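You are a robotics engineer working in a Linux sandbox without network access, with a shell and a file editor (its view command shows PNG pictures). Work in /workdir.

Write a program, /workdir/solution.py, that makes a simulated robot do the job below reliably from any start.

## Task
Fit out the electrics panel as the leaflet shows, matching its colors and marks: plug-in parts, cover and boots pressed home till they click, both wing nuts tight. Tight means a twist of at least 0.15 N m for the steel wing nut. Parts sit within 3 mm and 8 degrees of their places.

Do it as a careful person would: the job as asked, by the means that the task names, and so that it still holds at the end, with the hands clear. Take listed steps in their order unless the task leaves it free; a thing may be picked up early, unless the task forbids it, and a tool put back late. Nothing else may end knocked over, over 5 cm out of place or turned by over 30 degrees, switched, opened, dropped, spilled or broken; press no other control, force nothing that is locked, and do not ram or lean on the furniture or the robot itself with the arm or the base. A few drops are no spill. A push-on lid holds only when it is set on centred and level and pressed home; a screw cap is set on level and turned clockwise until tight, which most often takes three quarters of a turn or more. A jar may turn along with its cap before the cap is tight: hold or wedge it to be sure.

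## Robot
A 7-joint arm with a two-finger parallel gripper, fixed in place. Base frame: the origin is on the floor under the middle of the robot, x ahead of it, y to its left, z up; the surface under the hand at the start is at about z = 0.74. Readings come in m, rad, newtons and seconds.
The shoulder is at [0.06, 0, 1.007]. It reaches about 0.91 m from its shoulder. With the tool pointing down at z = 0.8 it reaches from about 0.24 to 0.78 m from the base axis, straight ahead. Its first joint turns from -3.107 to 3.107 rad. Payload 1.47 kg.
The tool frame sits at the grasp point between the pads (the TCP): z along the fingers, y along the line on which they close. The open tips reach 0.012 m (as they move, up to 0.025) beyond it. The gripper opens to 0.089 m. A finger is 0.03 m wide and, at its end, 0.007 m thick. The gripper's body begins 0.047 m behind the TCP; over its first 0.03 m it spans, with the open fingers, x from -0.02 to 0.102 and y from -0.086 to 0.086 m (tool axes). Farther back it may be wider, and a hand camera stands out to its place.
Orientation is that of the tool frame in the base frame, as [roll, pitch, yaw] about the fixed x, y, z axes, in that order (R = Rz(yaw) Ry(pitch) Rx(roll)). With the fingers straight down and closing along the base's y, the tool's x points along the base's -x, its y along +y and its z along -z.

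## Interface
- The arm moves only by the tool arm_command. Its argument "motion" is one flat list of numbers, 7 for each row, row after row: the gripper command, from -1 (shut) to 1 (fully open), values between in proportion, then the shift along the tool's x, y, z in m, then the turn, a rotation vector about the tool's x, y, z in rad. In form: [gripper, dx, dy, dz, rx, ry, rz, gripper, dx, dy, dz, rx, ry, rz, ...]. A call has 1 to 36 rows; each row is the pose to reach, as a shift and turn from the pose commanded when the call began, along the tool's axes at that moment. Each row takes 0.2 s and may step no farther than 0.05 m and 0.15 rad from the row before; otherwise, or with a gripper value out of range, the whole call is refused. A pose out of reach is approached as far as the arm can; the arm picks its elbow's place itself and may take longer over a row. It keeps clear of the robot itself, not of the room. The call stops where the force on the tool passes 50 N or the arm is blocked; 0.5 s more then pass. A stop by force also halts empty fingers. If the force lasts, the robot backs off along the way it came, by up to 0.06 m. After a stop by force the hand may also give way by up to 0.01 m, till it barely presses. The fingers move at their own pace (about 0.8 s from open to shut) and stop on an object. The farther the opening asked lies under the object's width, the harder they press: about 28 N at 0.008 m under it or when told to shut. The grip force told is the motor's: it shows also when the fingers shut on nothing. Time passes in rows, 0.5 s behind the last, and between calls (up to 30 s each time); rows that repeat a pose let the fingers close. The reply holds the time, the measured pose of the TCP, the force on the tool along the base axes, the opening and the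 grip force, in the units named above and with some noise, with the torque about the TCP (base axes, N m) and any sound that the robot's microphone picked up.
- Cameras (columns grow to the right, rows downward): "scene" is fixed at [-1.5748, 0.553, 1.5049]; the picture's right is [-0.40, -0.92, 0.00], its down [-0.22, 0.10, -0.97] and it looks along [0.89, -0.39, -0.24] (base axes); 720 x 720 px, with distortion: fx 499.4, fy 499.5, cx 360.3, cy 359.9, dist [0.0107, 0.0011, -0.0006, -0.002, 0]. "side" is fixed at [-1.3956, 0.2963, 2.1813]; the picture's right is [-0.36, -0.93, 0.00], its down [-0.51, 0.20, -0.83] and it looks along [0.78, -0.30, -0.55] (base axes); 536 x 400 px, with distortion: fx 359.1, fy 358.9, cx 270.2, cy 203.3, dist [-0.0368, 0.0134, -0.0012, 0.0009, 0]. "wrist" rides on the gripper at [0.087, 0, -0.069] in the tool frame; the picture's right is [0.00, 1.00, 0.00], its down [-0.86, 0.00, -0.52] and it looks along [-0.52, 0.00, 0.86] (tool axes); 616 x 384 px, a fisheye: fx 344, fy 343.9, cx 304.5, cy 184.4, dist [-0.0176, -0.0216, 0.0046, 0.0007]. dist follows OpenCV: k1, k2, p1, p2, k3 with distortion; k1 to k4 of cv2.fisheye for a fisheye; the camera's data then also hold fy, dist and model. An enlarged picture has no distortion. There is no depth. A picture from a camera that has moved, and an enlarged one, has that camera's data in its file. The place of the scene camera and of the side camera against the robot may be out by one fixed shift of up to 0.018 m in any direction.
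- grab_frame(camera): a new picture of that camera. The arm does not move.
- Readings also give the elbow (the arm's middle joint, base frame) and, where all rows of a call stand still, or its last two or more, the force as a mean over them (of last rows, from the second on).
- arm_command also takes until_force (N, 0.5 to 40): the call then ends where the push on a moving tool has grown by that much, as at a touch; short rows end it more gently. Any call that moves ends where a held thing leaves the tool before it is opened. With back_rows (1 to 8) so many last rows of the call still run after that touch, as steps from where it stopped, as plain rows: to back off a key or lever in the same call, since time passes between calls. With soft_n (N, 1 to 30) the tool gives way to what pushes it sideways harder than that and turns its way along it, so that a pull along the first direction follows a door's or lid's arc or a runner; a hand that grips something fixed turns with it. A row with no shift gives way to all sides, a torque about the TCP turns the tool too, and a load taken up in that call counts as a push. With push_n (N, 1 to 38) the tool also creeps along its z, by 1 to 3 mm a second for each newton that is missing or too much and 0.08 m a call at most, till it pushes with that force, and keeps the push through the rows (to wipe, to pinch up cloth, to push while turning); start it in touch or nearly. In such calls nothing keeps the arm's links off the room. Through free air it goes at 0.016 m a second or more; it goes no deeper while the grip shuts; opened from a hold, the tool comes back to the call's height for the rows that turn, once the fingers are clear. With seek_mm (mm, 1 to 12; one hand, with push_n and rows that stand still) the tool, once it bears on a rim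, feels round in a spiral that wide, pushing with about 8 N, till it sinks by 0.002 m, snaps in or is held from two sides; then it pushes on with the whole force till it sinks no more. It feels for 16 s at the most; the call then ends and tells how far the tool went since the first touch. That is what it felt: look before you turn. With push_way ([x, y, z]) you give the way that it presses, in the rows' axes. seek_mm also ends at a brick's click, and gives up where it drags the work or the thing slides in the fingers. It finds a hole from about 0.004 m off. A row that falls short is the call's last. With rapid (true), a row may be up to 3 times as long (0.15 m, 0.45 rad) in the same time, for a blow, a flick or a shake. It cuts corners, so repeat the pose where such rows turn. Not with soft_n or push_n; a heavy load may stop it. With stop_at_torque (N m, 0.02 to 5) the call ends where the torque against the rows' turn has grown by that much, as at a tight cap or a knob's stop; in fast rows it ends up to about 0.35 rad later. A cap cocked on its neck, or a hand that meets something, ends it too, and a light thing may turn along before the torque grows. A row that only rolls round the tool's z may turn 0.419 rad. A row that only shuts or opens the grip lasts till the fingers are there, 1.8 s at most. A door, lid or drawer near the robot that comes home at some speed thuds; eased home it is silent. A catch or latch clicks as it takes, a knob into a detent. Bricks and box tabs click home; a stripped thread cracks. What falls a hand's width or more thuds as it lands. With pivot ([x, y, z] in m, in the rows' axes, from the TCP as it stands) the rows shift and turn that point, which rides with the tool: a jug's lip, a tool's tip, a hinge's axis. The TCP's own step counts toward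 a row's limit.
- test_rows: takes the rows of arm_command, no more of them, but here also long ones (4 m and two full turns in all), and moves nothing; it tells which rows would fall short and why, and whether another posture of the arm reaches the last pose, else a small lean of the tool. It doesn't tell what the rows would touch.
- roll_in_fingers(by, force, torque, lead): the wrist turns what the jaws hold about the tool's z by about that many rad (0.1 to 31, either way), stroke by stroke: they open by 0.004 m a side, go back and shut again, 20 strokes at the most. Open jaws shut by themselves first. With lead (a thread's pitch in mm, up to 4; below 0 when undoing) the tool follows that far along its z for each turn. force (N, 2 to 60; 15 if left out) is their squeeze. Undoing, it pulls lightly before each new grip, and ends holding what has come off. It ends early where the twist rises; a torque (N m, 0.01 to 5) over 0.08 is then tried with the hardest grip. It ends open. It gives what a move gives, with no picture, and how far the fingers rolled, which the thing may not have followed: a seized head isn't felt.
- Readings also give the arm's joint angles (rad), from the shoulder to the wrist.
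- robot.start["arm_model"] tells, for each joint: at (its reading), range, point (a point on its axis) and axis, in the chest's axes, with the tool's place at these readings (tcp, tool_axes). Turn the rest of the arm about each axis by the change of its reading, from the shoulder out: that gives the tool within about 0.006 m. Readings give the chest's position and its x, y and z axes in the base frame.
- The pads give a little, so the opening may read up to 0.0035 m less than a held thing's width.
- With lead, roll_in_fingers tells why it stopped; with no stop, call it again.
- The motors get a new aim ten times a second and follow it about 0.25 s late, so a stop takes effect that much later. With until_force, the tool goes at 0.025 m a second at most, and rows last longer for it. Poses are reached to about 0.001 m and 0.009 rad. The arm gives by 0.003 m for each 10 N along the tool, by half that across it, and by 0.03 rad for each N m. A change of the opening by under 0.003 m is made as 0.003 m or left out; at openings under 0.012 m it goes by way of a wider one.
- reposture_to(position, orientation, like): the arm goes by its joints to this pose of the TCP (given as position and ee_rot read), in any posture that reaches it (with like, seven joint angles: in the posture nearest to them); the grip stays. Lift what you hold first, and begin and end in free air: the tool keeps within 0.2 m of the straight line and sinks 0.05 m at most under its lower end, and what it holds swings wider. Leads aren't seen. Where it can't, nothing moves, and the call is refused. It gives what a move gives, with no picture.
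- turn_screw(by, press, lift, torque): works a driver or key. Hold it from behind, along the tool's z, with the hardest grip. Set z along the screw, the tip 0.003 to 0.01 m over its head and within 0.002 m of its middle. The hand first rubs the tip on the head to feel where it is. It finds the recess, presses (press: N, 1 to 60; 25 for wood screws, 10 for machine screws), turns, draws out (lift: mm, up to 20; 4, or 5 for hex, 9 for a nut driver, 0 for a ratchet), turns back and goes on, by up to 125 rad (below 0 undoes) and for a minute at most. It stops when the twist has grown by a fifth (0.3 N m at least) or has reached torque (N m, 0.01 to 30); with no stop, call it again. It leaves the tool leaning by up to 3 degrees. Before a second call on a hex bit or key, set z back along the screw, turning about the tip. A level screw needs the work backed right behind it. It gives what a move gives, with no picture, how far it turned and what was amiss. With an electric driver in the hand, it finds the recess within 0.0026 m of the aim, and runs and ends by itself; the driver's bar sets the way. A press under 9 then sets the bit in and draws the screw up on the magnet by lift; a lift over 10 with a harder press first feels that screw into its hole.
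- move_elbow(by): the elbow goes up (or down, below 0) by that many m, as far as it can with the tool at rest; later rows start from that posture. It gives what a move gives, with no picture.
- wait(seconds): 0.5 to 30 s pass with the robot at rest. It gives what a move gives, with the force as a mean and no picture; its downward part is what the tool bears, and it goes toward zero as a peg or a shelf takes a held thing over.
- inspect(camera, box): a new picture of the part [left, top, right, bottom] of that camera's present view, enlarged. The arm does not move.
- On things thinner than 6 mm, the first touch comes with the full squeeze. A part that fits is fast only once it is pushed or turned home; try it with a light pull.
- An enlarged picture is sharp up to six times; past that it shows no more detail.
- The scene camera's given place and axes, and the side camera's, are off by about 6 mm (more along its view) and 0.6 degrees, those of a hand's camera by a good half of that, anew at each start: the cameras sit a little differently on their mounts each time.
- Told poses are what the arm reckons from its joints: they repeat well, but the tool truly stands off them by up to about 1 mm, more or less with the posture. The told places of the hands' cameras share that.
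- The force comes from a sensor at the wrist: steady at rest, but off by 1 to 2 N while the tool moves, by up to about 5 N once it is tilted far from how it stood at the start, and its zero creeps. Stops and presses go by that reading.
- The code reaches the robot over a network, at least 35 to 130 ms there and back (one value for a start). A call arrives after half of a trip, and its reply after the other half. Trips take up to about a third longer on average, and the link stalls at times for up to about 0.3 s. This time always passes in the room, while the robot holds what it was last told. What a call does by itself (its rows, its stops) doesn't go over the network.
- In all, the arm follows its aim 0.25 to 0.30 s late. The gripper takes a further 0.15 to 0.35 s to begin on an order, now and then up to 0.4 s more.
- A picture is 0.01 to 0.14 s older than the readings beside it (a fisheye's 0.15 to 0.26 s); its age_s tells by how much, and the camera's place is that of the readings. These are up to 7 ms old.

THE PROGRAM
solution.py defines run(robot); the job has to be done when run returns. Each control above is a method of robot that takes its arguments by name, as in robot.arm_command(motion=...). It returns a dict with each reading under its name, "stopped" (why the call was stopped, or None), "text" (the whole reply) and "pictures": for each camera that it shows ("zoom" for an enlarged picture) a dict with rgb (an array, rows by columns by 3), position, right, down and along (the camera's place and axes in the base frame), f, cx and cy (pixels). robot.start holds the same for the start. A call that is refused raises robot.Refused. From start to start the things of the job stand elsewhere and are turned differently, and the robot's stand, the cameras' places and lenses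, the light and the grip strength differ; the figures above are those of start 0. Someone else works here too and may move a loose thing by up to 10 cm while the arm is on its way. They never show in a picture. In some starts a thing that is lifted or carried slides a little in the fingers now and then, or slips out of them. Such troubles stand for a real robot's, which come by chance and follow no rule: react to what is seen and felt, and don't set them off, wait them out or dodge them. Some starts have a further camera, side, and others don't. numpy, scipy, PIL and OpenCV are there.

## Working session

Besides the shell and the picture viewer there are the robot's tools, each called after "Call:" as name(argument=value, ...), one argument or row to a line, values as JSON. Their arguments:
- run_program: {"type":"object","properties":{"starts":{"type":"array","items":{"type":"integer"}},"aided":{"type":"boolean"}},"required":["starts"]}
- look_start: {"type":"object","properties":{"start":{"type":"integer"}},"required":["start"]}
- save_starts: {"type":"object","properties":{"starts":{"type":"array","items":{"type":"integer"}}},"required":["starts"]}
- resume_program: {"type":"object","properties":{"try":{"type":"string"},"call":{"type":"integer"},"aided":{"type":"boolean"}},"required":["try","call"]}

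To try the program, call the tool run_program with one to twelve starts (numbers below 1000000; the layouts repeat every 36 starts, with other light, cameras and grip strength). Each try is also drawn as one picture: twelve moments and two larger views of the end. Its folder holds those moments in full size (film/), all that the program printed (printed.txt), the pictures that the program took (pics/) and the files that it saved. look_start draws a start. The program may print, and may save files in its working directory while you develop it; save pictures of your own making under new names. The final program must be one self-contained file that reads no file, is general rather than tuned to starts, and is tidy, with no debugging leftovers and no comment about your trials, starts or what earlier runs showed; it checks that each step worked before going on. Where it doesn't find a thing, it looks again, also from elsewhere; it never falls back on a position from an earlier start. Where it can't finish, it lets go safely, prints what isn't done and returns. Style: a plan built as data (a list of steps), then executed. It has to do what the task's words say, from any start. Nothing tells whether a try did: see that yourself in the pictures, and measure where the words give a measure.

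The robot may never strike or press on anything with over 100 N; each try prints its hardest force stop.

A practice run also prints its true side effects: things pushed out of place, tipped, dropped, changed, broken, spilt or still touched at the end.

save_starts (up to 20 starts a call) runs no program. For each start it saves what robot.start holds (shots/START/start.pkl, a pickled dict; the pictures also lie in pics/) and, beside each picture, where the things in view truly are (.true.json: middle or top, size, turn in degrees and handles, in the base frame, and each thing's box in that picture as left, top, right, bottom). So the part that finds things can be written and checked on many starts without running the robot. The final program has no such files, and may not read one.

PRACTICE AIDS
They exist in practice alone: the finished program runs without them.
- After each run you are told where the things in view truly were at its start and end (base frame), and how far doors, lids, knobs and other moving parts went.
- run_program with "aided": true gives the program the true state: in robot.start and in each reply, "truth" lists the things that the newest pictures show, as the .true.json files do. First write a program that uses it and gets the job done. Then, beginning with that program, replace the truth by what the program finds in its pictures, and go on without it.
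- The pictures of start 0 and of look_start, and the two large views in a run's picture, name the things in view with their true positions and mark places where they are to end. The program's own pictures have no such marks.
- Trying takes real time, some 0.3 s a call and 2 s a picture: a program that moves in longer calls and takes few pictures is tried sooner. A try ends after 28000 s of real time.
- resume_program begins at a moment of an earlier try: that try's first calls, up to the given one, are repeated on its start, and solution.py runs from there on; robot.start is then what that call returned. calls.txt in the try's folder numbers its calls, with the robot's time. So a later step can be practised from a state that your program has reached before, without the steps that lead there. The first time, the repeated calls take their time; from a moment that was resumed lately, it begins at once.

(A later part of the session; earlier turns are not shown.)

```bash
cd /workdir; cat src/55_planner.py
```

```text
# ---------------------------------------------------------------- choosing grips

PLAY, RELEASE, HOVER, GRAZE = 4.5, 3.5, 35.0, 1.1
FINGERINGS = [(0, 0), *itertools.product((42, 62, 88), (1, -1))]


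@functools.lru_cache(maxsize=64)
def jaw_boxes(width, play):
    """The room that the hand takes while it shuts on a part or lets go of it."""
    return joined([hand_boxes(width), hand_boxes(width + 2 * play)])


def way_up(T):
    """The way up that keeps within the plane of the pads."""
    return unit(Z - T[2, 1] * T[:3, 1])


class Spot:
    """A pose of a part, and how well the hand gets at it there with each grip."""

    def __init__(self, chain, kind, pose, obstacles, play, anchor):
        self.chain, self.pose, self.obstacles, self.play, self.anchor = chain, pose, obstacles, play, anchor
        self.grips, costs, axes = kind.grips
        upward = pose[2, :3] @ axes
        lean, roll = np.arccos(np.clip(-upward[:, 2], -1, 1)) / DEG, np.arcsin(np.clip(abs(upward[:, 1]), 0, 1)) / DEG
        sight = np.arcsin(upward @ unit((87, 0, -90))) / DEG
        self.effort = costs / 2 + (lean / 55) ** 2 + (roll / 18) ** 2 + (np.maximum(30 - sight, 0) / 22) ** 2
        self.effort[(lean > 76) | (roll > 28) | (sight < 8)] = np.inf
        self.tightness = functools.lru_cache(maxsize=None)(self._tightness)
        self.reaches = functools.lru_cache(maxsize=None)(self._reaches)

    def _tightness(self, index):
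        grip = self.grips[index]
        T = self.pose @ grip.base
        room = clearance(moved(jaw_boxes(grip.width, self.play), T), self.obstacles, grip.shifts[0] @ T[:3, :3].T)
        return np.where(room > 0.4, 1 / (np.abs(room) + 0.5) - 0.22, np.inf)

    def _reaches(self, index, offset):
        T = self.pose @ self.grips[index].base @ shift(self.grips[index].shifts[0][offset])
        return self.chain.reaches(T, shift(1.3 * HOVER * way_up(T)) @ T)


Move = collections.namedtuple('Move', 'cost hold width spot')
Drag = collections.namedtuple('Drag', 'hand gap way')
NO_MOVE = Move(np.inf, None, None, None)


def link(start, ends, bound=np.inf):
    """The best hold that serves both where a part lies and at one of the spots where it is wanted."""
    best = NO_MOVE._replace(cost=bound)
    efforts = np.array([start.effort + end.effort for end in ends])
    for which, index in zip(*np.unravel_index(np.argsort(efforts, axis=None), efforts.shape)):
        if efforts[which, index] >= best.cost:
            break
        grip, end = start.grips[index], ends[which]
        shifts, poorness = grip.shifts
        if not len(shifts) or np.isinf(end.tightness(index)).all():
            continue
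        costs = efforts[which, index] + poorness + start.tightness(index) + end.tightness(index)
        offset = costs.argmin()
        if costs[offset] < best.cost and start.reaches(index, offset) and end.reaches(index, offset):
            best = Move(costs[offset], grip.base @ shift(shifts[offset]), grip.width, end)
    return best if best.spot else NO_MOVE


class Planner:
    """Finds the next move of a part toward its place, by way of halts where one grip won't do."""

    def __init__(self, bench):
        self.bench, self.chance, self.whim = bench, np.random.default_rng(0), 0.0

    def spots(self, thing, poses, play=PLAY, anchor=None):
        """Spots at these poses; the fingertips may graze what is below them, and a whim makes retries differ."""
        obstacles = moved(self.bench.obstacles(thing), shift(-GRAZE * Z))
        spots = [Spot(self.bench.arm.chain, thing.kind, T, obstacles, play, anchor) for T in poses]
        for spot in spots:
            spot.effort += self.whim * self.chance.random(len(spot.effort))
        return spots

    def seats(self, thing, pose, anchor):
        """The spots at which a part is let go in its seat; some parts need their firm grip there."""
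        kind = thing.kind
        spots = self.spots(thing, kind.twins(pose)[:8], RELEASE, anchor)
        for spot in spots if kind.firm else ():
            spot.effort[[grip.width != kind.firm or grip.turn != 0 for grip in spot.grips]] = np.inf
        return spots

    def vacant(self, thing, T, *without):
        """Whether nothing is in the way of a part at this pose."""
        boxes = moved(thing.shape.cases, T)
        return all(clearance(boxes, moved(other.shape.cases, other.pose), horizon=9)[0] > (-0.6 if other.fixed else 8)
                   for other in self.bench.known(thing, *without))

    def laid(self, thing, places, anchor=None, rests=None):
        """Spots at which a part lies steadily at these places."""
        kind = thing.kind
        poses = [place @ T for place in places for rest in rests or kind.rests[:kind.steady] for T in kind.twins(rest)[:2]]
        return self.spots(thing, [T for T in poses if self.vacant(thing, T)], anchor=anchor)

    def tops(self, names, turns=12):
        """Places on top of fitted parts."""
        return [other.pose @ shift(other.shape.hull[:, 2].max() * Z) @ spin(2 * np.pi * k / turns * Z)
                for other in self.bench.known() if other.fixed and other.name in names for k in range(turns)]

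    def corners(self):
        """Places where a fuse lies across a corner, so that the fingers can reach below it."""
        blocks = [(self.bench.panel.pose @ shift(-62, -59.5, DECK), 27.7, 117)]
        blocks += [(place, 49, 77) for place in self.tops(['ignition unit'], 1)]
        return [T @ shift(x, y, 0) @ spin(heading(np.sign([-y, x])) * Z) @ shift(0, 9.4, 0)
                for T, length, width in blocks for x, y in rectangle(0, 0, length, width)]

    def clearings(self, thing, count=3):
        """Places on the table with the most room round them."""
        bench = self.bench
        points = [carry(bench.panel.pose, (x, y, 0)) for x in range(-140, 141, 20) for y in range(-420, 421, 20)]
        points = np.array([(x, y, bench.table()) for x, y, _ in points if 350 < np.hypot(x, y) < 660])
        probe = (np.array([[0, 0, 50.0]]), np.eye(3)[None], np.array([[1, 1, 48.0]]))
        room, places = clearance(probe, bench.clutter(thing), points, horizon=200.0), []
        for _ in range(count):
            point = points[room.argmax()]
            places += [shift(point) @ spin(k * 30 * DEG * Z) for k in range(12)]
            room[np.linalg.norm(points - point, axis=1) < 120] = 0
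        return places

    def perches(self, thing):
        """Raised spots at which a small part can be taken with a leaning hand."""
        if thing.name.endswith('fuse'):
            places = self.corners()
        else:
            places = self.tops(['relay', 'ignition unit'] if thing.name == 'wing nut' else ['ignition unit'])
        return self.laid(thing, places if thing.shape.radius < 35 else [], self.bench.panel)

    def floors(self, thing):
        return self.laid(thing, self.clearings(thing))

    def stands(self, thing):
        """Spots at which a part stands upright, ready for its firm grip."""
        if thing.name == 'wing nut':
            return self.laid(thing, self.tops(['relay', 'ignition unit']), self.bench.panel, UPRIGHT)[::2]
        rack = self.bench.named('rack')
        poses = [T for k in range(6) for T in thing.kind.twins(rack.pose @ shift(0, 30 * (k - 2.5), RACK_TOP))]
        return self.spots(thing, [T for T in poses if self.vacant(thing, T, rack)], anchor=rack)

    def toward(self, thing, start, goals):
        """The move to one of the goals, or to a halt from which the next move gets there."""
        best = link(start, goals)
        cost = best.cost
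        for halts in (self.perches, self.floors) if cost > 4.5 else ():
            rough = [((start.effort + halt.effort).min() + min((halt.effort + goal.effort).min() for goal in goals), halt)
                     for halt in halts(thing)]
            for least, halt in sorted(rough, key=lambda item: item[0]):
                if least + 2 >= cost:
                    break
                first = link(start, [halt], cost - 2)
                total = 2 + first.cost + (link(halt, goals, cost - 2 - first.cost).cost if first.spot else 0)
                if total < cost:
                    best, cost = first, total
            if best.spot:
                break
        return best

    def next_move(self, thing, goals):
        start, = self.spots(thing, [thing.pose])
        move = link(start, goals) if thing.kind.firm else self.toward(thing, start, goals)
        if thing.kind.firm and not move.spot:
            onward = [(link(stand, goals).cost, stand) for stand in self.stands(thing)]
            for cost, stand in onward:
                stand.effort += cost - min(cost for cost, _ in onward) if cost < np.inf else cost
            move = self.toward(thing, start, [stand for _, stand in onward]) if onward else move
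        return move if move.spot else self.aside(thing)

    def aside(self, thing):
        """The move to a clearing or, where the jaws can't take a part safely, a drag to where they can."""
        start, = self.spots(thing, [thing.pose])
        move = link(start, self.floors(thing), 7.0)
        move = move if move.spot else next(self.drags(thing), None) or link(start, self.floors(thing))
        if move is NO_MOVE:
            thing.enough = SURE
            raise Trouble(f'there is no way to grip the {thing.name}')
        return move

    def ways(self, thing, obstacles):
        """Ways to slide a part into the open: short and free ones first, with a little chance so that retries differ."""
        bench, ways = self.bench, []
        foot, ahead = carry(thing.pose, thing.shape.hull)[:, 2].min(), heading(bench.panel.pose[:3, 0])
        centres, axes, halves = moved(thing.shape.cases, thing.pose)
        core = (centres, axes, np.maximum(halves - 3, 0.1))
        for length, angle in itertools.product((20, 35, 50, 70, 95, 125), range(0, 360, 15)):
            way = length * level(ahead + angle * DEG)
            room = clearance(core, obstacles, np.linspace(0 * way, way, length // 4))
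            end = np.r_[(thing.middle() + way)[:2], bench.floor(thing, thing.middle() + way)]
            if room.min() > min(-2.2, room[0] - 1) and end[2] < foot + 3:
                spot, = self.spots(thing, [frame(level(heading(thing.pose[:3, 0])), Z, end) @ thing.kind.rests[0]], PLAY + 2)
                toppling = abs(unit(way) @ thing.pose[:3, 1]) * bool(thing.kind.firm)
                ways.append((30 * min(room.min(), 1) + 40 * toppling - 10 * (foot - end[2]) - length
                             - 30 * link(spot, [spot], 6.0).cost + 25 * self.chance.random(), way))
        return [way for merit, way in ranked(ways) if merit > -np.inf]

    def drags(self, thing):
        """Ways to move a part with a fingertip: from behind it if there is room, or else from on top."""
        obstacles, hull = self.bench.obstacles(thing), carry(thing.pose, thing.shape.hull)
        body, top = moved(thing.shape.cases, thing.pose), hull[hull[:, 2] > hull[:, 2].max() - 1].mean(0)
        floors = [self.bench.table() + height for height in (1.5, 7.5) if hull[:, 2].min() - 3 < self.bench.table() + height < top[2] - 2]
        ways = self.ways(thing, obstacles)
        for way, floor in itertools.product(ways, floors):
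            for T, gap in self.fingerings(np.r_[thing.middle()[:2], floor], way):
                steps = np.outer(np.arange(thing.shape.radius + 24), -unit(way))
                gaps = clearance(moved(hand_boxes(gap), T), body, steps)
                if gaps.min() < -1.5 and gaps[-1] > 2.5:
                    back = steps[np.flatnonzero(gaps <= 2.5)[-1] + 1]
                    yield from self.sweeps(shift(back) @ T, gap, way + 3 * unit(way), obstacles, 0)
        for way in ways:
            for T, gap in self.fingerings(top - unit(way) * np.ptp(hull @ unit(way)) / 8, way):
                yield from self.sweeps(T, gap, way, obstacles, 5)

    def fingerings(self, point, way):
        """Poses of the hand with one fingertip, or both shut, at a point; broadside to a way first."""
        ahead = heading(self.bench.panel.pose[:3, 0])
        faces = [start + turn * DEG for start in (heading(way), ahead) for turn in (90, -90, 0, 180)] + [heading(point)]
        for lean, face, (gap, finger) in itertools.product((0, 20, 35, 50), faces, FINGERINGS):
            yield hand_pose(point, face, lean * DEG) @ shift(14 * bool(lean), finger * (gap / 2 + 3), -fingertip(gap)), gap

    def sweeps(self, T, gap, way, obstacles, dip):
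        """The drag that begins at or just beside a pose of the hand, if there is room for it."""
        path = np.linspace(0 * way, way, 2 + int(np.linalg.norm(way) / 6))
        offsets = np.outer((0, 1.5, -1.5, 3, -3, 4.5, -4.5), T[:3, 1])
        room = clearance(moved(hand_boxes(gap), T), obstacles, (offsets[:, None] + path).reshape(-1, 3), 1.4)
        room = room.reshape(len(offsets), -1).min(1).round(1)
        T = shift(offsets[room.argmax()]) @ T
        if room.max() > 0.7 and self.bench.arm.chain.reaches(T, raised(T, HOVER), shift(way) @ T):
            yield Drag(raised(T, -dip), gap, way)
```

```bash
cd /workdir; cat src/60_hands.py src/65_wrench.py
```

```text
# ---------------------------------------------------------------- handling

MOST_PUSH = 45.0
PROBES = [(0, 0), (1.3, 0), (-1.3, 0), (0, 1.3), (0, -1.3), (2.4, 0.8), (-2.4, -0.8), (2.4, -0.8), (-2.4, 0.8)]


class Hands:
    """Takes parts, puts them down and presses them home."""

    def __init__(self, bench, planner):
        self.bench, self.planner, self.arm = bench, planner, bench.arm
        self.load = self.seating = self.width = self.posture = None

    def take(self, thing, move):
        """Grips a part and lifts it."""
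        arm, bench = self.arm, self.bench
        goal = thing.pose @ move.hold
        up = way_up(goal)
        arm.grip(move.width + 2 * PLAY)
        arm.travel(shift(HOVER * up) @ goal, bench.obstacles())
        view, others = bench.view(thing.middle(), thing.shape.radius + 6), bench.others(thing)
        poses = [fit(thing.shape, T, [view], (2, 2, 0.05, 0.2, 0.2, 3), (3, 2, 1, 0.6, 0.4), others)
                 for T in (thing.pose, align(thing.kind, thing.pose, view, 5, others))]
        merit, pose = ranked((rating(thing.kind, T, [view], others), T) for T in poses)[0]
        if merit < 0.7 * GLIMPSE:
            thing.lose()
            raise Trouble(f'the {thing.name} is not where it was')
        thing.pose, goal = pose, pose @ move.hold
        arm.line(shift((HOVER - 8) * up) @ goal)
        if arm.touch(goal, 6, step=5) > 2.5:
            raise Trouble(f'something is in the way of the fingers at the {thing.name}')
        arm.grip(move.width - 10)
        self.load, self.width, self.posture = thing, move.width, arm.aim
        self.seating = self.centred(inverse(arm.pose) @ pose, move.hold)
        thing.lose()
        thing.handled, thing.enough = True, LIKELY
        arm.line(shift(HOVER * up) @ arm.aim, step=12)
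        self.feel()

    @staticmethod
    def centred(seating, hold):
        """A part's pose in the hand once the jaws have squared it up."""
        off = seating @ hold
        return shift(off[:3, 3] * (1, 0, 1)) @ spin(rotvec(off)[1] * Y) @ inverse(hold)

    def holding(self):
        return max(self.width - 4, 1.2) < self.arm.gap < self.width + 2

    def feel(self):
        if not self.holding():
            raise Trouble(f'the {self.load.name} is not in the fingers')

    def sight(self, view, others):
        """Measures the held part anew: it sits as it was gripped, unless the view clearly shows that it has slid."""
        arm, kind = self.arm, KINDS.get(f'squeezed {self.load.name}', self.load.kind)
        pose, jaws = arm.pose @ self.seating, arm.pose[:3, 1]
        middle = carry(pose, kind.shape.middle)
        for shape, T in others:
            if np.linalg.norm(carry(T, shape.middle) - middle) < shape.radius + 120:
                view.discount(shape, T, [(kind.shape, pose), *[other for other in others if other[1] is not T]])
        across = unit(cross(jaws, middle - view.eye))
        downs = [-way_up(arm.pose), arm.pose[:3, :3] @ self.posture[:3, :3].T @ -way_up(self.posture)]
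        guesses = [(1.4, across, 0, 0, (0.5, 0.3, 0.03, 0.4, 0.15, 0.4))]
        guesses += [(1.2, down, slide, 0, (2, 0.3, 0.2, 0.4, 0.5, 0.4)) for down in downs for slide in (2, 4, 6, 8)]
        guesses += [(1.0, way, slide, turn, (3, 0.3, 2, 0.4, 8, 0.4)) for turn in (-12, 0, 12)
                    for way, slide in [(downs[0], 5), *itertools.product([across], (-6, -3, 0, 3, 6))]]
        guesses = guesses[:1] if kind.elusive else guesses
        poses = [fit(kind.shape, shift(middle + slide * way) @ spin(turn * DEG * jaws) @ shift(-middle) @ pose, [view], slack,
                     (2.5, 1.6, 1, 0.6, 0.4, 0.3)[odds > 1:], others, frame(way, cross(way, jaws))[:3, :3])
                 for odds, way, slide, turn, slack in guesses]
        merits = np.array([odds * rating(kind, T, [view], others, 0.2) for (odds, *_), T in zip(guesses, poses)])
        if merits.max() > 0.15:
            self.seating = inverse(arm.pose) @ poses[merits.argmax()]

    def carry_to(self, target):
        self.arm.travel(target @ inverse(self.seating), self.bench.obstacles(), [moved(self.load.shape.cases, self.seating)])
        self.feel()

    def bring(self, target, height, anchor):
        """Carries the part to above a pose, measures it and what it is to go on, and gives the pose as seen from there."""
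        arm, bench, thing = self.arm, self.bench, self.load
        self.carry_to(raised(target, height))
        site = carry(target, thing.shape.middle)
        views = [bench.view([site + height * Z, site], thing.shape.radius + 4)]
        if self.width != thing.kind.firm:
            self.sight(views[0], bench.others())
        if anchor is None:
            return target
        views.append(bench.view(site, 70))
        others = bench.others(anchor) + [(thing.shape, arm.pose @ self.seating)]
        seen = fit(anchor.shape, anchor.pose, views, (1, 1, 0.08, 0.05, 0.05, 0.15), (2, 1.4, 1, 0.6, 0.4, 0.3), others)
        if rating(anchor.kind, seen, views, others) < 0.25 and not anchor.fixed:
            anchor.lose()
            raise Trouble(f'the {anchor.name} is not where it was')
        return seen @ inverse(anchor.pose) @ target

    def lower(self, target, start, end, force):
        """Lowers the part from one height above a pose toward another; tells at which height it met resistance."""
        self.arm.line(raised(target, start) @ inverse(self.seating))
        height = end + self.arm.touch(raised(target, end) @ inverse(self.seating), force, 1.0 + force / 6)
        self.feel()
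        return height

    def enter(self, seat, anchor, depth, inside, end, force):
        """Leads the part into a seat that begins `depth` above home, feeling round till it is below `inside`."""
        seen, self.arm.sounds = self.bring(seat, depth + 9, anchor), []
        camera = spin(heading(self.arm.camera()[:3, 3] - seen[:3, 3]) * Z)
        for x, y in PROBES if anchor.fixed else PROBES[:5]:
            height = self.lower(shift(carry(camera, (x, y, 0))) @ seen, depth + 3, end, force)
            if height < inside:
                return seen
            self.arm.line(raised(self.arm.aim, max(depth + 7 - height, 3)))
        raise Trouble(f'the {self.load.name} does not go in')

    def release(self, play):
        arm, thing = self.arm, self.load
        thing.pose, thing.enough, self.load = arm.pose @ self.seating, GLIMPSE, None
        arm.grip(self.width + 2 * play)
        arm.line(shift(HOVER * way_up(arm.aim)) @ arm.aim, step=12)

    def lay(self, spot):
        """Puts the part down at a halt."""
        thing = self.load
        if spot.anchor is not None and spot.anchor.name == 'rack':
            self.enter(spot.pose, spot.anchor, 6.6, 3.5, -1.5, 3)
        else:
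            self.lower(self.bring(spot.pose, 14, spot.anchor), 6, -2, 3)
        self.release(PLAY)
        thing.pose = spot.pose

    def drag(self, thing, move):
        """Slides a part along with a fingertip, bearing on it lightly if the tip has come down on its top."""
        arm = self.arm
        arm.grip(move.gap)
        arm.travel(raised(move.hand, HOVER), self.bench.obstacles())
        arm.line(raised(move.hand, 18))
        if arm.touch(move.hand, 3) > 1.5:
            arm.line(raised(arm.aim, -1.8))
        arm.touch(shift(move.way) @ arm.aim, 15, step=5)
        thing.pose, thing.enough = shift(move.way) @ thing.pose, LIKELY
        arm.line(shift(-2 * unit(move.way)) @ arm.aim)
        arm.line(raised(arm.aim, HOVER), step=12)

    def relocate(self, thing, move):
        """Brings a part to a halt, and finds out how it has come to lie there."""
        if isinstance(move, Drag):
            self.drag(thing, move)
        else:
            self.take(thing, move)
            self.lay(move.spot)
        self.bench.locate(thing)

    def press(self, thing, seat):
        """Presses on the top of a part with shut fingers; tells whether it clicked or lies at home."""
        arm, bench = self.arm, self.bench
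        top, obstacles = carry(seat, thing.shape.hull[:, 2].max() * Z), bench.obstacles(thing)
        goals = [hand_pose(top + fingertip(2) * Z, heading(seat[:3, 0]) + k * np.pi / 2, lean * DEG)
                 for lean in (0, 10, -10) for k in range(4)]
        goal = next((T for T in goals if clearance(moved(hand_boxes(2), T), obstacles)[0] > 0.5
                     and arm.chain.reaches(raised(T, HOVER), T)), None)
        if goal is None:
            raise Trouble(f'there is no way to press the {thing.name}')
        arm.grip(0)
        arm.travel(raised(goal, 24), bench.obstacles())
        arm.line(raised(goal, 16))
        proud = arm.touch(raised(goal, -3), 4) - 3
        if not -2 < proud < 10:
            raise Trouble(f'the {thing.name} does not stand in its seat')
        clicked = arm.push(goal[2, 3] - 2.5, MOST_PUSH)
        arm.line(raised(goal, HOVER))
        return clicked or proud < 1

    def recover(self):
        """Gets the hand empty and clear of things."""
        arm, thing = self.arm, self.load
        arm.aim = arm.pose
        if thing is not None and thing.fixed:
            return self.release(RELEASE)
        if thing is not None:
            thing.haunts.insert(0, arm.pose[:3, 3])
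        if arm.pose[2, 3] < self.bench.table() + 170:
            arm.line(shift(HOVER * way_up(arm.aim)) @ arm.aim, step=12)
        if thing is not None and arm.gripping():
            self.set_aside()
        self.load = None

    def set_aside(self):
        """Puts down whatever is in the fingers, where there is room."""
        arm, thing = self.arm, self.load
        for place in self.planner.clearings(thing):
            pose = spin(heading(place[:3, 0]) * Z) @ self.posture @ self.seating
            hull = carry(pose, thing.shape.hull)
            target = shift(place[:3, 3] - np.r_[hull[:, :2].mean(0), hull[:, 2].min()]) @ pose
            hand = raised(target, 25) @ inverse(self.seating)
            if arm.chain.reaches(hand) and clearance(moved(hand_boxes(89), hand), self.bench.obstacles())[0] > 3:
                try:
                    arm.travel(hand, self.bench.obstacles(), [moved(thing.shape.cases, self.seating, 5.0)])
                except Trouble:
                    if arm.gripping():
                        continue
                break
        if not arm.gripping():
            return thing.haunts.insert(0, arm.pose[:3, 3])
        arm.touch(raised(arm.aim, self.bench.table() - arm.aim[2, 3]), 4, step=3)
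        self.width = arm.gap
        self.release(PLAY)
        thing.enough = LIKELY
        thing.lose()

    def withdraw(self):
        """Leaves the hand empty and well above the work."""
        arm = self.arm
        self.recover()
        arm.line(arm.chain.above(arm.aim, self.bench.table() + 260, arm.joints)[0], step=30)


PITCH, STROKE_END = 1 / (2 * np.pi), 2.6
NUT_HOLD = frame(X, -Z, (0, 0, 11 + fingertip(2.9)))


class Wrench:
    """Turns a wing nut that the fingers hold by its wings."""

    def __init__(self, hands):
        self.hands, self.arm = hands, hands.arm

    def wound_back(self, poses, hold):
        """That pose of the nut at which the wrist has most room to go clockwise."""
        postures = [self.arm.chain.solve(T @ hold) for T in poses]
        return poses[np.argmin([np.inf if q is None else (q[6] + STROKE_END) % (2 * np.pi) for q in postures])]

    def grasp(self, nut):
        """Takes hold of a nut that is on its rod."""
        arm, hands = self.arm, self.hands
        goal = self.wound_back(nut.kind.twins(nut.pose), NUT_HOLD) @ NUT_HOLD
        arm.grip(16)
        arm.travel(raised(goal, HOVER), hands.bench.obstacles())
        arm.line(raised(goal, 12))
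        if arm.touch(goal, 6, step=4) > 2.5:
            raise Trouble('something is in the way of the fingers at the wing nut')
        arm.grip(0)
        hands.load, hands.width, hands.seating = nut, nut.kind.firm, inverse(NUT_HOLD)
        hands.feel()

    def room(self):
        """How far the wrist may still turn, after a new grip if it is near its end."""
        arm, hands = self.arm, self.hands
        if arm.joints[6] > STROKE_END - 0.8:
            axis = ((arm.aim + arm.pose) / 2 @ hands.seating)[:2, 3]
            arm.grip(46)
            arm.line(frame(arm.aim[:3, 0], -Z, np.r_[axis, (arm.aim @ hands.seating)[2, 3]] + NUT_HOLD[:3, 3]))
            hands.seating = inverse(NUT_HOLD)
            if not arm.twist(-np.pi, 0, 0.35, 0.4):
                raise Trouble('the open fingers have caught on something')
            arm.grip(0)
            hands.feel()
        return STROKE_END - arm.joints[6]

    def start(self):
        """Turns the nut that rests on its rod until a light pull shows that the thread has taken it."""
        arm = self.arm
        start, angle = raised(arm.aim, -1.5), STROKE_END - arm.joints[6]
        for _ in range(3):
            arm.line(start)
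            if not arm.twist(angle, PITCH * angle, 0.25, 0.25):
                raise Trouble('the wing nut binds on its rod')
            before = arm.pose[2, 3]
            arm.line(raised(arm.aim, 5), rest=3)
            self.hands.feel()
            if arm.pose[2, 3] - before < 0.8:
                return arm.line(raised(arm.aim, -3.5))
            arm.twist(-angle, 0, 0.3, 0.25)
        raise Trouble('the wing nut does not take its thread')

    def run_down(self, height):
        """Spins the nut down its rod to a height."""
        angle = ((self.arm.aim @ self.hands.seating)[2, 3] - height) / PITCH
        while angle > 0.1:
            stroke = min(angle, self.room())
            if not self.arm.twist(stroke, PITCH * stroke, 0.26, 0.25):
                return
            angle -= stroke

    def tighten(self, torque):
        """Turns the nut slowly until, at rest, it bears this twist."""
        arm = self.arm
        for _ in range(16):
            stroke = self.room()
            arm.rest()
            if arm.torque[2] < torque / 2 and arm.twist(stroke, PITCH * stroke, 0.07, torque / 2):
                continue
            for _ in range(8):
                arm.line(arm.aim @ spin(0.05 * Z), rest=2)
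                if arm.torque[2] > torque:
                    return
        raise Trouble('the wing nut does not come tight')
```

```bash
cd /workdir; cat src/70_plan.py src/80_run.py; cat xr.py; cat t40.py
```

```text
# ---------------------------------------------------------------- the job

# Parts that lie on or against the panel are moved off it while it is still bare.
Clear = collections.namedtuple('Clear', 'parts')
# A part's seat is given in the frame of what it goes on. It meets that `depth` above home, has surely
# entered below `inside`, and is let go no higher than `proud`.
Fit = collections.namedtuple('Fit', 'part on seat depth inside proud finish')
# A nut is turned until it bears the torque, then undone by an angle.
Tighten = collections.namedtuple('Tighten', 'part on seat torque undo')

FAR_ROD, NEAR_ROD = (70, 95, 103), (-70, 95, 103)
SMALL_PARTS = ['red boot', 'black boot', *[f'{colour} fuse' for colour in FUSES]]
PLAN = [
    Clear([*SMALL_PARTS, 'wing nut']),
    Fit('ignition unit', 'panel', (58, -59, DECK), 8, 7.5, 3, 'press'),
    *[Fit('relay', 'panel', (-6, 11 - 45 * k, DECK), 11, 9, 4, 'press') for k in range(3)],
    Fit('flasher', 'panel', (-6, -124, DECK), 11, 9, 4, 'press'),
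    *[Fit(f'{colour} fuse', 'panel', (-62, -12 - 19 * k, DECK), 6.6, 8, 0, 'push') for k, colour in enumerate(FUSES)],
    Fit('cover', 'panel', (-62, -59.5, 17), 21, 7, 1, 'press'),
    Fit('pad', 'panel', (0, 95, 6), 15.5, 10, 7, 'set'),
    Fit('battery', 'panel', (0, 95, 12), 9.5, 4, -1, 'set'),
    Fit('bar', 'panel', (0, 95, 97), 14, 4, 0, 'set'),
    # One nut alone would tip the bar, so both are run down first and then tightened in turn.
    Fit('wing nut', 'panel', FAR_ROD, 8, 7.2, 0, 'screw'),
    Fit('wing nut', 'panel', NEAR_ROD, 8, 7.2, 0, 'screw'),
    Tighten('wing nut', 'panel', NEAR_ROD, 0.3, 1.5),
    *[Tighten('wing nut', 'panel', rod, 0.35, 0) for rod in (FAR_ROD, NEAR_ROD, FAR_ROD)],
    Fit('red boot', 'battery', (38, -18.8, 85), 8, 9, 0, 'push'),
    Fit('black boot', 'battery', (-38, -18.8, 85), 8, 9, 0, 'push'),
]
SEARCH_ORDER = [['pad', 'rack', 'battery'], ['bar', 'ignition unit'], ['cover', 'flasher'], ['cradle', *['relay'] * 3],
                SMALL_PARTS, ['wing nut'] * 2]
TRIES, HOPS = 8, 6


class Job:
    def __init__(self, robot):
        self.arm = Arm(robot)
        self.bench = Bench(self.arm)
        self.planner = Planner(self.bench)
        self.hands = Hands(self.bench, self.planner)
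        self.wrench = Wrench(self.hands)
        self.mishaps = (Trouble, robot.Refused, ArithmeticError, LookupError, ValueError)

    def persist(self, action, *arguments, tries=TRIES):
        """Does something, beginning anew with an empty hand each time it goes wrong."""
        for attempt in range(tries):
            self.planner.whim = min(0.5 * attempt, 2.0)
            try:
                return action(*arguments)
            except self.mishaps as mishap:
                print(f'trying again: {mishap}')
                self.hands.recover()
        raise Trouble(f'it went wrong {tries} times')

    def prepare(self):
        self.bench.find_panel()
        self.bench.calibrate()
        self.bench.survey(SEARCH_ORDER)

    def crowds(self, thing):
        """Whether a part lies on the panel, or so near that fitted parts would bar the way to it."""
        x, y, _ = carry(inverse(self.bench.panel.pose), thing.middle())
        return abs(x) < (135 if y > 30 else 112) and -163 < y < 180

    def clear(self, thing):
        self.bench.locate(thing)
        for _ in range(HOPS):
            if not self.crowds(thing):
                return
            self.hands.relocate(thing, self.planner.aside(thing))

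    def seat(self, step):
        return self.bench.named(step.on).pose @ shift(step.seat)

    def height(self, thing, step):
        """How high a part stands in its seat, or infinity if it is not in it."""
        offset = inverse(self.seat(step)) @ thing.pose
        turned = 0 if step.finish == 'screw' else min(np.linalg.norm(rotvec(T)) for T in thing.kind.twins(offset))
        square = np.hypot(*offset[:2, 3]) < 2.6 and offset[2, 2] > np.cos(8 * DEG) and turned < 9 * DEG
        return offset[2, 3] if square else np.inf

    def fetch(self, thing, step):
        """Gets a part into the hand, with a grip that serves to fit it; gives the seat that goes with this grip."""
        bench, planner, hands = self.bench, self.planner, self.hands
        for _ in range(HOPS):
            goals = planner.seats(thing, raised(self.seat(step), step.proud), bench.named(step.on))
            move = planner.next_move(thing, goals)
            if isinstance(move, Move) and move.spot in goals:
                hands.take(thing, move)
                return raised(move.spot.pose, -step.proud)
            hands.relocate(thing, move)
        raise Trouble(f'the {thing.name} does not come into the right grip')

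    def insert(self, thing, step):
        """Leads a part into its seat and keeps hold of it; gives the seat as seen from there."""
        seat = self.fetch(thing, step)
        if step.finish == 'screw':
            seat = self.wrench.wound_back([seat @ spin(k * 15 * DEG * Z) for k in range(24)], inverse(self.hands.seating))
        return self.hands.enter(seat, self.bench.named(step.on), step.depth, step.inside, step.proud, 8)

    def fit(self, thing, step):
        bench, hands, arm = self.bench, self.hands, self.arm
        if thing.fixed:
            return
        if thing.name.endswith('fuse'):
            bench.locate(bench.named('rack'))
        bench.locate(thing)
        seat, arm.sounds = self.seat(step), []
        if thing.jammed or self.height(thing, step) > (2.5 if step.finish == 'set' else min(step.inside, step.depth)):
            seat = self.insert(thing, step)
        elif step.finish == 'screw':
            self.wrench.grasp(thing)
        if step.finish == 'screw':
            self.wrench.start()
            thing.fixed = True
            self.wrench.run_down(seat[2, 3] + 1.2)
            return hands.release(RELEASE)
        if hands.load and step.finish == 'push':
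            arm.push(arm.pose[2, 3] - 3.5, MOST_PUSH)
        if hands.load:
            hands.release(RELEASE)
        thing.pose = seat
        if step.finish == 'set':
            home = bench.examine(thing) > SURE and abs(self.height(thing, step)) < 2.5
        else:
            home = arm.clicked() or hands.press(thing, seat)
        thing.fixed, thing.jammed = home, not home
        if not home:
            raise Trouble(f'the {thing.name} is not home')

    def tighten(self, step):
        nut = min((thing for thing in self.bench.known() if thing.name == step.part),
                  key=lambda thing: apart(thing.pose, self.seat(step))[0])
        self.wrench.grasp(nut)
        self.wrench.tighten(step.torque)
        if step.undo:
            self.arm.twist(-step.undo, -PITCH * step.undo, 0.2, 2.0)
        self.hands.release(RELEASE)

    def do(self, step):
        if isinstance(step, Clear):
            for thing in self.bench.known():
                if thing.name in step.parts and self.crowds(thing):
                    with contextlib.suppress(Trouble):
                        self.persist(self.clear, thing, tries=3)
            return
        if isinstance(step, Tighten):
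            return self.persist(self.tighten, step)
        thing = next(thing for thing in self.bench.things if thing.name == step.part and not thing.fixed)
        self.persist(self.fit, thing, step)


def describe(step):
    if isinstance(step, Clear):
        return 'clear the panel'
    return f'{"tighten" if isinstance(step, Tighten) else "fit"} the {step.part}'


def run(robot):
    job, steps = Job(robot), list(PLAN)
    try:
        job.persist(job.prepare)
        while steps:
            job.do(steps[0])
            steps.pop(0)
    except job.mishaps as mishap:
        print(f'giving up: {mishap}')
    with contextlib.suppress(*job.mishaps):
        job.hands.withdraw()
    print(f'not done: {", ".join(map(describe, steps))}' if steps else 'the panel is fitted out')
# dev harness: logging, overlays, snapshots
import pickle,time,base64,traceback,sys,resource
np.set_printoptions(precision=2,suppress=True,linewidth=200)
class Dev:
    limit=5000; calls=0; views=[]; n=0; job=None; t0=0; lines=[]; all={}
def log(*a):
    with open('log.txt','a') as f: f.write(' '.join(map(str,a))+'\n')
def show(T): return 'p%s r%s'%(T[:3,3].round(1),(Rotation.from_matrix(T[:3,:3]).as_euler('xyz')/DEG).round(1))
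def local(T):
    P=Dev.job.bench.panel.pose
    return T if P is None else inverse(P)@T
def desc(T): return 'L%d%s'%(round(np.arccos(np.clip(-T[2,2],-1,1))/DEG),'u' if T[2,0]>0.02 else 'd' if T[2,0]<-0.02 else '')+(' R%d'%(np.arcsin(T[2,1])/DEG) if abs(T[2,1])>0.05 else '')
class Proxy:
    def __init__(s,robot,start): s.r=robot; s.Refused=robot.Refused; s.start=start
    def __getattr__(s,n):
        def f(**k):
            if time.time()-Dev.t0>Dev.limit: raise TimeoutError('dev time limit')
            try: o=getattr(s.r,n)(**k)
            except s.Refused as e:
                log('   REFUSED',n,e,Dev.job.arm.joints.round(2),np.round(k.get('like',0),2)); raise
            Dev.calls+=1
            if n=='inspect':
                Dev.truth=o.get('truth')
                for t in Dev.truth or (): Dev.all[t['name'],tuple(t['centre'])]=t
            if n!='inspect' and (n!='wait' or 'heard' in o['text']) and Dev.job:
                p=carry(local(np.eye(4)),np.array(o['position'])*1000); kk={a:b for a,b in k.items() if a not in('motion','position','orientation','like')}
                snd=' '.join(l for l in o['text'].split('\n') if l.startswith('heard'))
                log('   #%d t%.0f %s%s %s p%s F%s M%s g%.1f %s %s'%(Dev.calls,o['t'],n[:3],len(k.get('motion',()))//7 or '',kk or '',p.round(1),np.round(o['ft_force'],1),np.round(o['torque'],2),o['finger_gap']*1000,str(o['stopped'] or '').replace('the force on the tool changed by as much as was asked','FORCE').split('; the commanded')[0][:140],snd))
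                with open('text.txt','a') as g: g.write('# %d %s\n'%(Dev.calls,o['text']))
            return o
        return f
_rating=rating
def rating(kind,T,views,others=(),play=0.8):
    m=_rating(kind,T,views,others,play)
    for v in views:
        fits=v.__dict__.setdefault('fits',{})
        if m>=fits.get(id(kind),(-1,))[0]: fits[id(kind)]=(m,kind,T,others)
    return m
_view=Bench.view
def view(self,points,margin):
    flush(True); v=_view(self,points,margin); v.no=Dev.calls; v.tool=self.arm.pose; v.gap=self.arm.gap; Dev.views.append(v); return v
Bench.view=view
def flush(dead=False):
    names={id(k):n for n,k in KINDS.items()}; keep=[]
    for v in Dev.views:
        if dead and sys.getrefcount(v)>3: keep.append(v); continue
        im=np.ascontiguousarray(v.rgb.astype(np.uint8)[:,:,::-1]); tx=[]
        for m,kind,T,others in getattr(v,'fits',{}).values():
            p,px,n,o=v.edges(kind.shape,T,others); tx.append('%s %.2f'%(names[id(kind)][:9],m))
            for q,k in zip(px,o): cv2.circle(im,tuple(np.round(q*8).astype(int)),8,(255,0,255) if k else (0,255,0),-1,cv2.LINE_AA,3)
        im=im[::-1,::-1].copy(); cv2.putText(im,'; '.join(tx[:3]),(3,im.shape[0]-8),0,0.6,(0,255,255),2)
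        cv2.imwrite('v%04d.jpg'%v.no,im,[cv2.IMWRITE_JPEG_QUALITY,90])
        pickle.dump(dict(rgb=v.rgb.astype(np.uint8),position=v.told[:3,3]/1000,right=v.told[:3,0],down=v.told[:3,1],along=v.told[:3,2],f=v.focal,cx=v.centre[0],cy=v.centre[1],tool=v.tool,gap=v.gap,fits=[(m,names[id(k)],T) for m,k,T,o in getattr(v,'fits',{}).values()]),open('v%04d.pkl'%v.no,'wb'))
    Dev.views=keep
def brief(x):
    if isinstance(x,Thing): return x.name+(' '+show(local(x.pose)) if x.pose is not None else '')
    if isinstance(x,Move): return 'move %.1f w%.0f -> %s %s'%(x.cost,x.width,desc(x.spot.pose@x.hold),show(local(x.spot.pose))) if x.spot else 'NO MOVE'
    if isinstance(x,Drag): return 'drag %s %s g%d way %s'%(desc(x.hand),show(local(x.hand)),x.gap,(x.way@Dev.job.bench.panel.pose[:3,:3]).round())
    if isinstance(x,np.ndarray) and x.shape==(4,4): return show(local(x))
    if isinstance(x,(Fit,Tighten)): return x.part
    if isinstance(x,Spot): return 'spot'
    if isinstance(x,tuple): return '('+', '.join(map(brief,x))+')'
    if isinstance(x,list): return '[%d]'%len(x)
    if isinstance(x,(float,np.floating)): return '%.2f'%x
    return str(x)[:60]
NAMES={'battery pad':'pad','small battery':'battery','hold-down bar':'bar','steel wing nut':'wing nut','red terminal boot':'red boot','black terminal boot':'black boot','fuse cover':'cover','pad rest':'rest','unit rest':'cradle','fuse strip':'rack'}
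def true(thing,T):
    m=carry(T,thing.shape.middle); c=[t for t in getattr(Dev,'truth',None) or () if NAMES.get(t['name'],t['name'])==thing.name]
    if not c: return ''
    t=min(c,key=lambda t:np.linalg.norm(np.array(t['centre'])*1000-m)); return 'TRUE%s tilt%s'%((np.array(t['centre'])*1000-m).round(1),t['tilt'])
def trace(cls,names):
    for n in names.split():
        if not hasattr(cls,n): continue
        def w(self,*a,_f=getattr(cls,n),_n=n,**k):
            before=[x.name if isinstance(x,Thing) else '' for x in a[:1]]; h=Dev.job.hands; s0=h.seating; t=time.process_time()
            try: o=_f(self,*a,**k)
            except Trouble as e:
                log(_n,'TROUBLE',e); raise
            ex=''
            if _n=='examine': ex=show(local(a[0].pose))
            if _n=='take': ex='pick '+desc(Dev.job.arm.pose)
            if _n=='bring': c=a[0]; ex='in-hand change '+show(shift(carry(h.seating,h.load.shape.middle)-carry(s0,h.load.shape.middle))@spin(rotvec(h.seating@inverse(s0))))
            if _n=='bring': ex+=' '+true(h.load,Dev.job.arm.pose@h.seating)
            if _n=='examine': ex+=' '+true(a[0],a[0].pose)
            log('%s(%s) -> %s %s cpu%.1f'%(_n,', '.join(before),brief(o),ex,time.process_time()-t))
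            if _n in('take','bring'): snapshot(_n)
            return o
        setattr(cls,n,w)
trace(Bench,'examine search overlook'); trace(Planner,'next_move aside'); trace(Hands,'take bring lower press recover drag'); trace(Wrench,'start tighten')
def snapshot(tag=''):
    j=Dev.job; a=j.arm; h=j.hands; flush()
    st={k:v for k,v in a.robot.start.items() if k!='pictures' and k!='truth'}
    st['pictures']={'wrist':dict(a.lens,rgb=None)}
    pickle.dump(dict(start=st,mount=a.mount,opening=a.opening,aim=a.aim,tint=j.bench.tint,things=[(t.name,t.pose,t.fixed) for t in j.bench.things],calls=Dev.calls,
        hands=(j.bench.things.index(h.load) if h.load else None,h.seating,h.width),posture=h.posture,truth=Dev.all,handled=[t.handled for t in j.bench.things]),open('state%d.pkl'%Dev.calls,'wb'))
    if tag not in('take','bring'): log('=== snapshot',Dev.calls,tag,'t %.0f real %.0f cpu %.0f MB %.0f'%(a.reply['t'],time.time()-Dev.t0,time.process_time(),resource.getrusage(0).ru_maxrss/1e3))
def begin(robot):
    Dev.t0=time.time()
    if not STATE:
        Dev.job=Job(Proxy(robot,robot.start)); return Dev.job
    S=pickle.loads(base64.b64decode(STATE)); S['start']['pictures']['wrist']['rgb']=np.zeros((384,616,3),np.uint8)
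    j=Dev.job=Job(Proxy(robot,S['start'])); a=j.arm; b=j.bench; Dev.calls=S['calls']
    a.read(robot.start); a.aim=S.get('aim',a.pose); a.mount,a.opening,b.tint=S['mount'],S['opening'],S['tint']
    b.things=[]
    for n,T,f in S['things']:
        t=Thing(n,T); t.fixed=t.handled=f; b.things.append(t)
    for t,f in zip(b.things,S.get('handled',())): t.handled=f; t.enough=LIKELY if f else SURE
    b.panel=b.things[0]; k,j.hands.seating,j.hands.width=S['hands']; j.hands.load=None if k is None else b.things[k]; j.hands.posture=S.get('posture')
    return j
def run(robot):
    j=begin(robot)
    try: script(j)
    except Exception: log(traceback.format_exc())
    try: snapshot('end')
    except Exception: log(traceback.format_exc())
Job.persist.__kwdefaults__['tries']=4
def steps(j,ks):
    for k in ks:
        try: j.do(PLAN[k])
        except Trouble as e: log('STEP FAILED',k,PLAN[k][0],e); return
        snapshot('after step %d %s'%(k,PLAN[k][0]))
def prep(j):
    j.persist(j.prepare); snapshot('prepared'); Dev.truth=list(Dev.all.values()); log('    mount',show(j.arm.mount),show(j.bench.panel.pose))
    for t in j.bench.things: log('   ',brief(t),true(t,t.pose) if t.pose is not None else 'MISSING')
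def whole(j):
    prep(j)
    steps(j,range(len(PLAN)))
    j.hands.withdraw()
def print(*a):
    log('PRINT',*a)
    if sys.exc_info()[0] not in(None,Trouble): log('CRASH',traceback.format_exc())
# offline rehearsal of the whole plan: t40.py layouts...
exec(open('dev.py').read())
def desc(T): return 'L%d%s'%(round(np.arccos(np.clip(-T[2,2],-1,1))/DEG),'u' if T[2,0]>0.02 else 'd' if T[2,0]<-0.02 else '')+('R%d'%(np.arcsin(T[2,1])/DEG) if abs(T[2,1])>0.05 else '')
def ideal(j):
    a,b,h=j.arm,j.bench,j.hands; L=j.L=[]
    def go(T):
        q=a.chain.solve(T,a.joints)
        if q is None: q=a.chain.solve(T)
        if q is None: raise Trouble('line out of reach')
        a.aim=a.pose=T; a.joints=q
    def rep(q,goal,depth=2): a.joints=q; a.aim=a.pose=a.chain.forward(q)[0]
    a.reposture=rep; a.line=lambda T,**k:go(T); a.confirm=lambda T:None
    def grip(o): a.opening=a.gap=o
    a.grip=grip; a.touch=lambda T,*x,**k:(go(T),3.0)[1]; a.push=lambda *x:True; a.clicked=lambda:False
    def examine(t):
        middle=t.middle(); lying=abs(t.pose[2,2])<0.7; side=heading(t.pose[:3,2] if lying else middle)
        for w in(side,side+100*DEG*np.sign(np.sin(heading(middle)-side)+1e-9)): b.face(middle,190+1.5*t.shape.radius,w,32*DEG)
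        return 0.7
    b.examine=examine; b.locate=examine
    def take(t,m):
        goal=t.pose@m.hold; up=way_up(goal); a.grip(m.width+2*PLAY); a.travel(shift(HOVER*up)@goal,b.obstacles()); go(goal); a.grip(m.width); go(shift(HOVER*up)@goal)
        L.append('%.1f w%.0f %s>%s'%(m.cost,m.width,desc(goal),desc(m.spot.pose@m.hold))); j.cost=max(j.cost,m.cost)
        h.load,h.width,h.seating=t,m.width,inverse(m.hold); t.lose(); t.handled=True
    h.take=take; h.feel=lambda:None
    def lay(s): h.carry_to(raised(s.pose,14)); go(s.pose@inverse(h.seating)); h.release(PLAY)
    def enter(seat,anchor,depth,inside,end,force): h.carry_to(raised(seat,depth+9)); go(raised(seat,max(end,0))@inverse(h.seating)); return seat
    h.lay,h.enter=lay,enter
    def nudge(t,n):
        a.grip(n.gap); a.travel(raised(n.hand,HOVER),b.obstacles()); go(n.hand); go(shift(n.way)@n.hand); go(raised(a.aim,HOVER)); L.append('NUDGE %s%s %s g%d %s'%(t.name,carry(inverse(b.panel.pose),t.middle()).round(),desc(n.hand),n.gap,(n.way@b.panel.pose[:3,:3]).round()[:2])); e=t.middle()+n.way; t.pose=frame(level(heading(t.pose[:3,0])),Z,np.r_[e[:2],b.floor(t,e)])@t.kind.rests[0]
    h.drag=nudge
    w=j.wrench; w.start=lambda:L.append('J7 %.1f'%a.joints[6]); w.run_down=lambda z:None; w.tighten=lambda t:None; a.twist=lambda *x:True
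    def grasp(nut):
        goal=w.wound_back(nut.kind.twins(nut.pose),NUT_HOLD)@NUT_HOLD; a.grip(16); a.travel(raised(goal,HOVER),b.obstacles()); go(goal); h.load,h.width,h.seating=nut,2.9,inverse(NUT_HOLD)
    w.grasp=grasp; j.persist=lambda f,*x,**k:f(*x)
def rehearse(n,verbose=False):
    j=state('lay/%02d.pkl'%n); ideal(j); b=j.bench; P=inverse(b.panel.pose); t0=time.process_time(); out=[]
    for t in b.things[3:]:
        if t.pose is not None: t.pose=b.grounded(t)
    for k,s in enumerate(PLAN):
        j.L.clear(); j.cost=0; part=getattr(s,'part','clear'); t=next((t for t in b.things if t.name==part and not t.fixed),None)
        if isinstance(s,Fit) and t.pose is None: t.pose,t.fixed=j.seat(s),True; continue
        p=t and t.pose
        try: j.do(s); bad=''
        except Trouble as e:
            bad='FAIL '+str(e)[:22]
            if t: t.pose,t.fixed=j.seat(s),True
            j.hands.load=None; j.arm.aim=j.arm.pose=hand_pose((450,100,1100),0); j.arm.joints=j.arm.chain.solve(j.arm.aim)
        hops=len([l for l in j.L if l[0]!='J'])
        if bad or verbose or j.cost>9 or hops>(3 if part.endswith(('fuse','nut','clear')) else 2) or any('NUDGE' in l for l in j.L):
            out.append('\n   %d %s %s r%.0f %s %s'%(k,part,'' if p is None else carry(P,p[:3,3]).round().astype(int),0 if p is None else np.hypot(p[0,3]-60,p[1,3]),' | '.join(j.L),bad))
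    print('lay',n,'cpu%.0f'%(time.process_time()-t0),''.join(out),flush=True)
if __name__=='__main__':
    for n in sys.argv[1:]: rehearse(int(n.strip('v')),n.endswith('v'))
```

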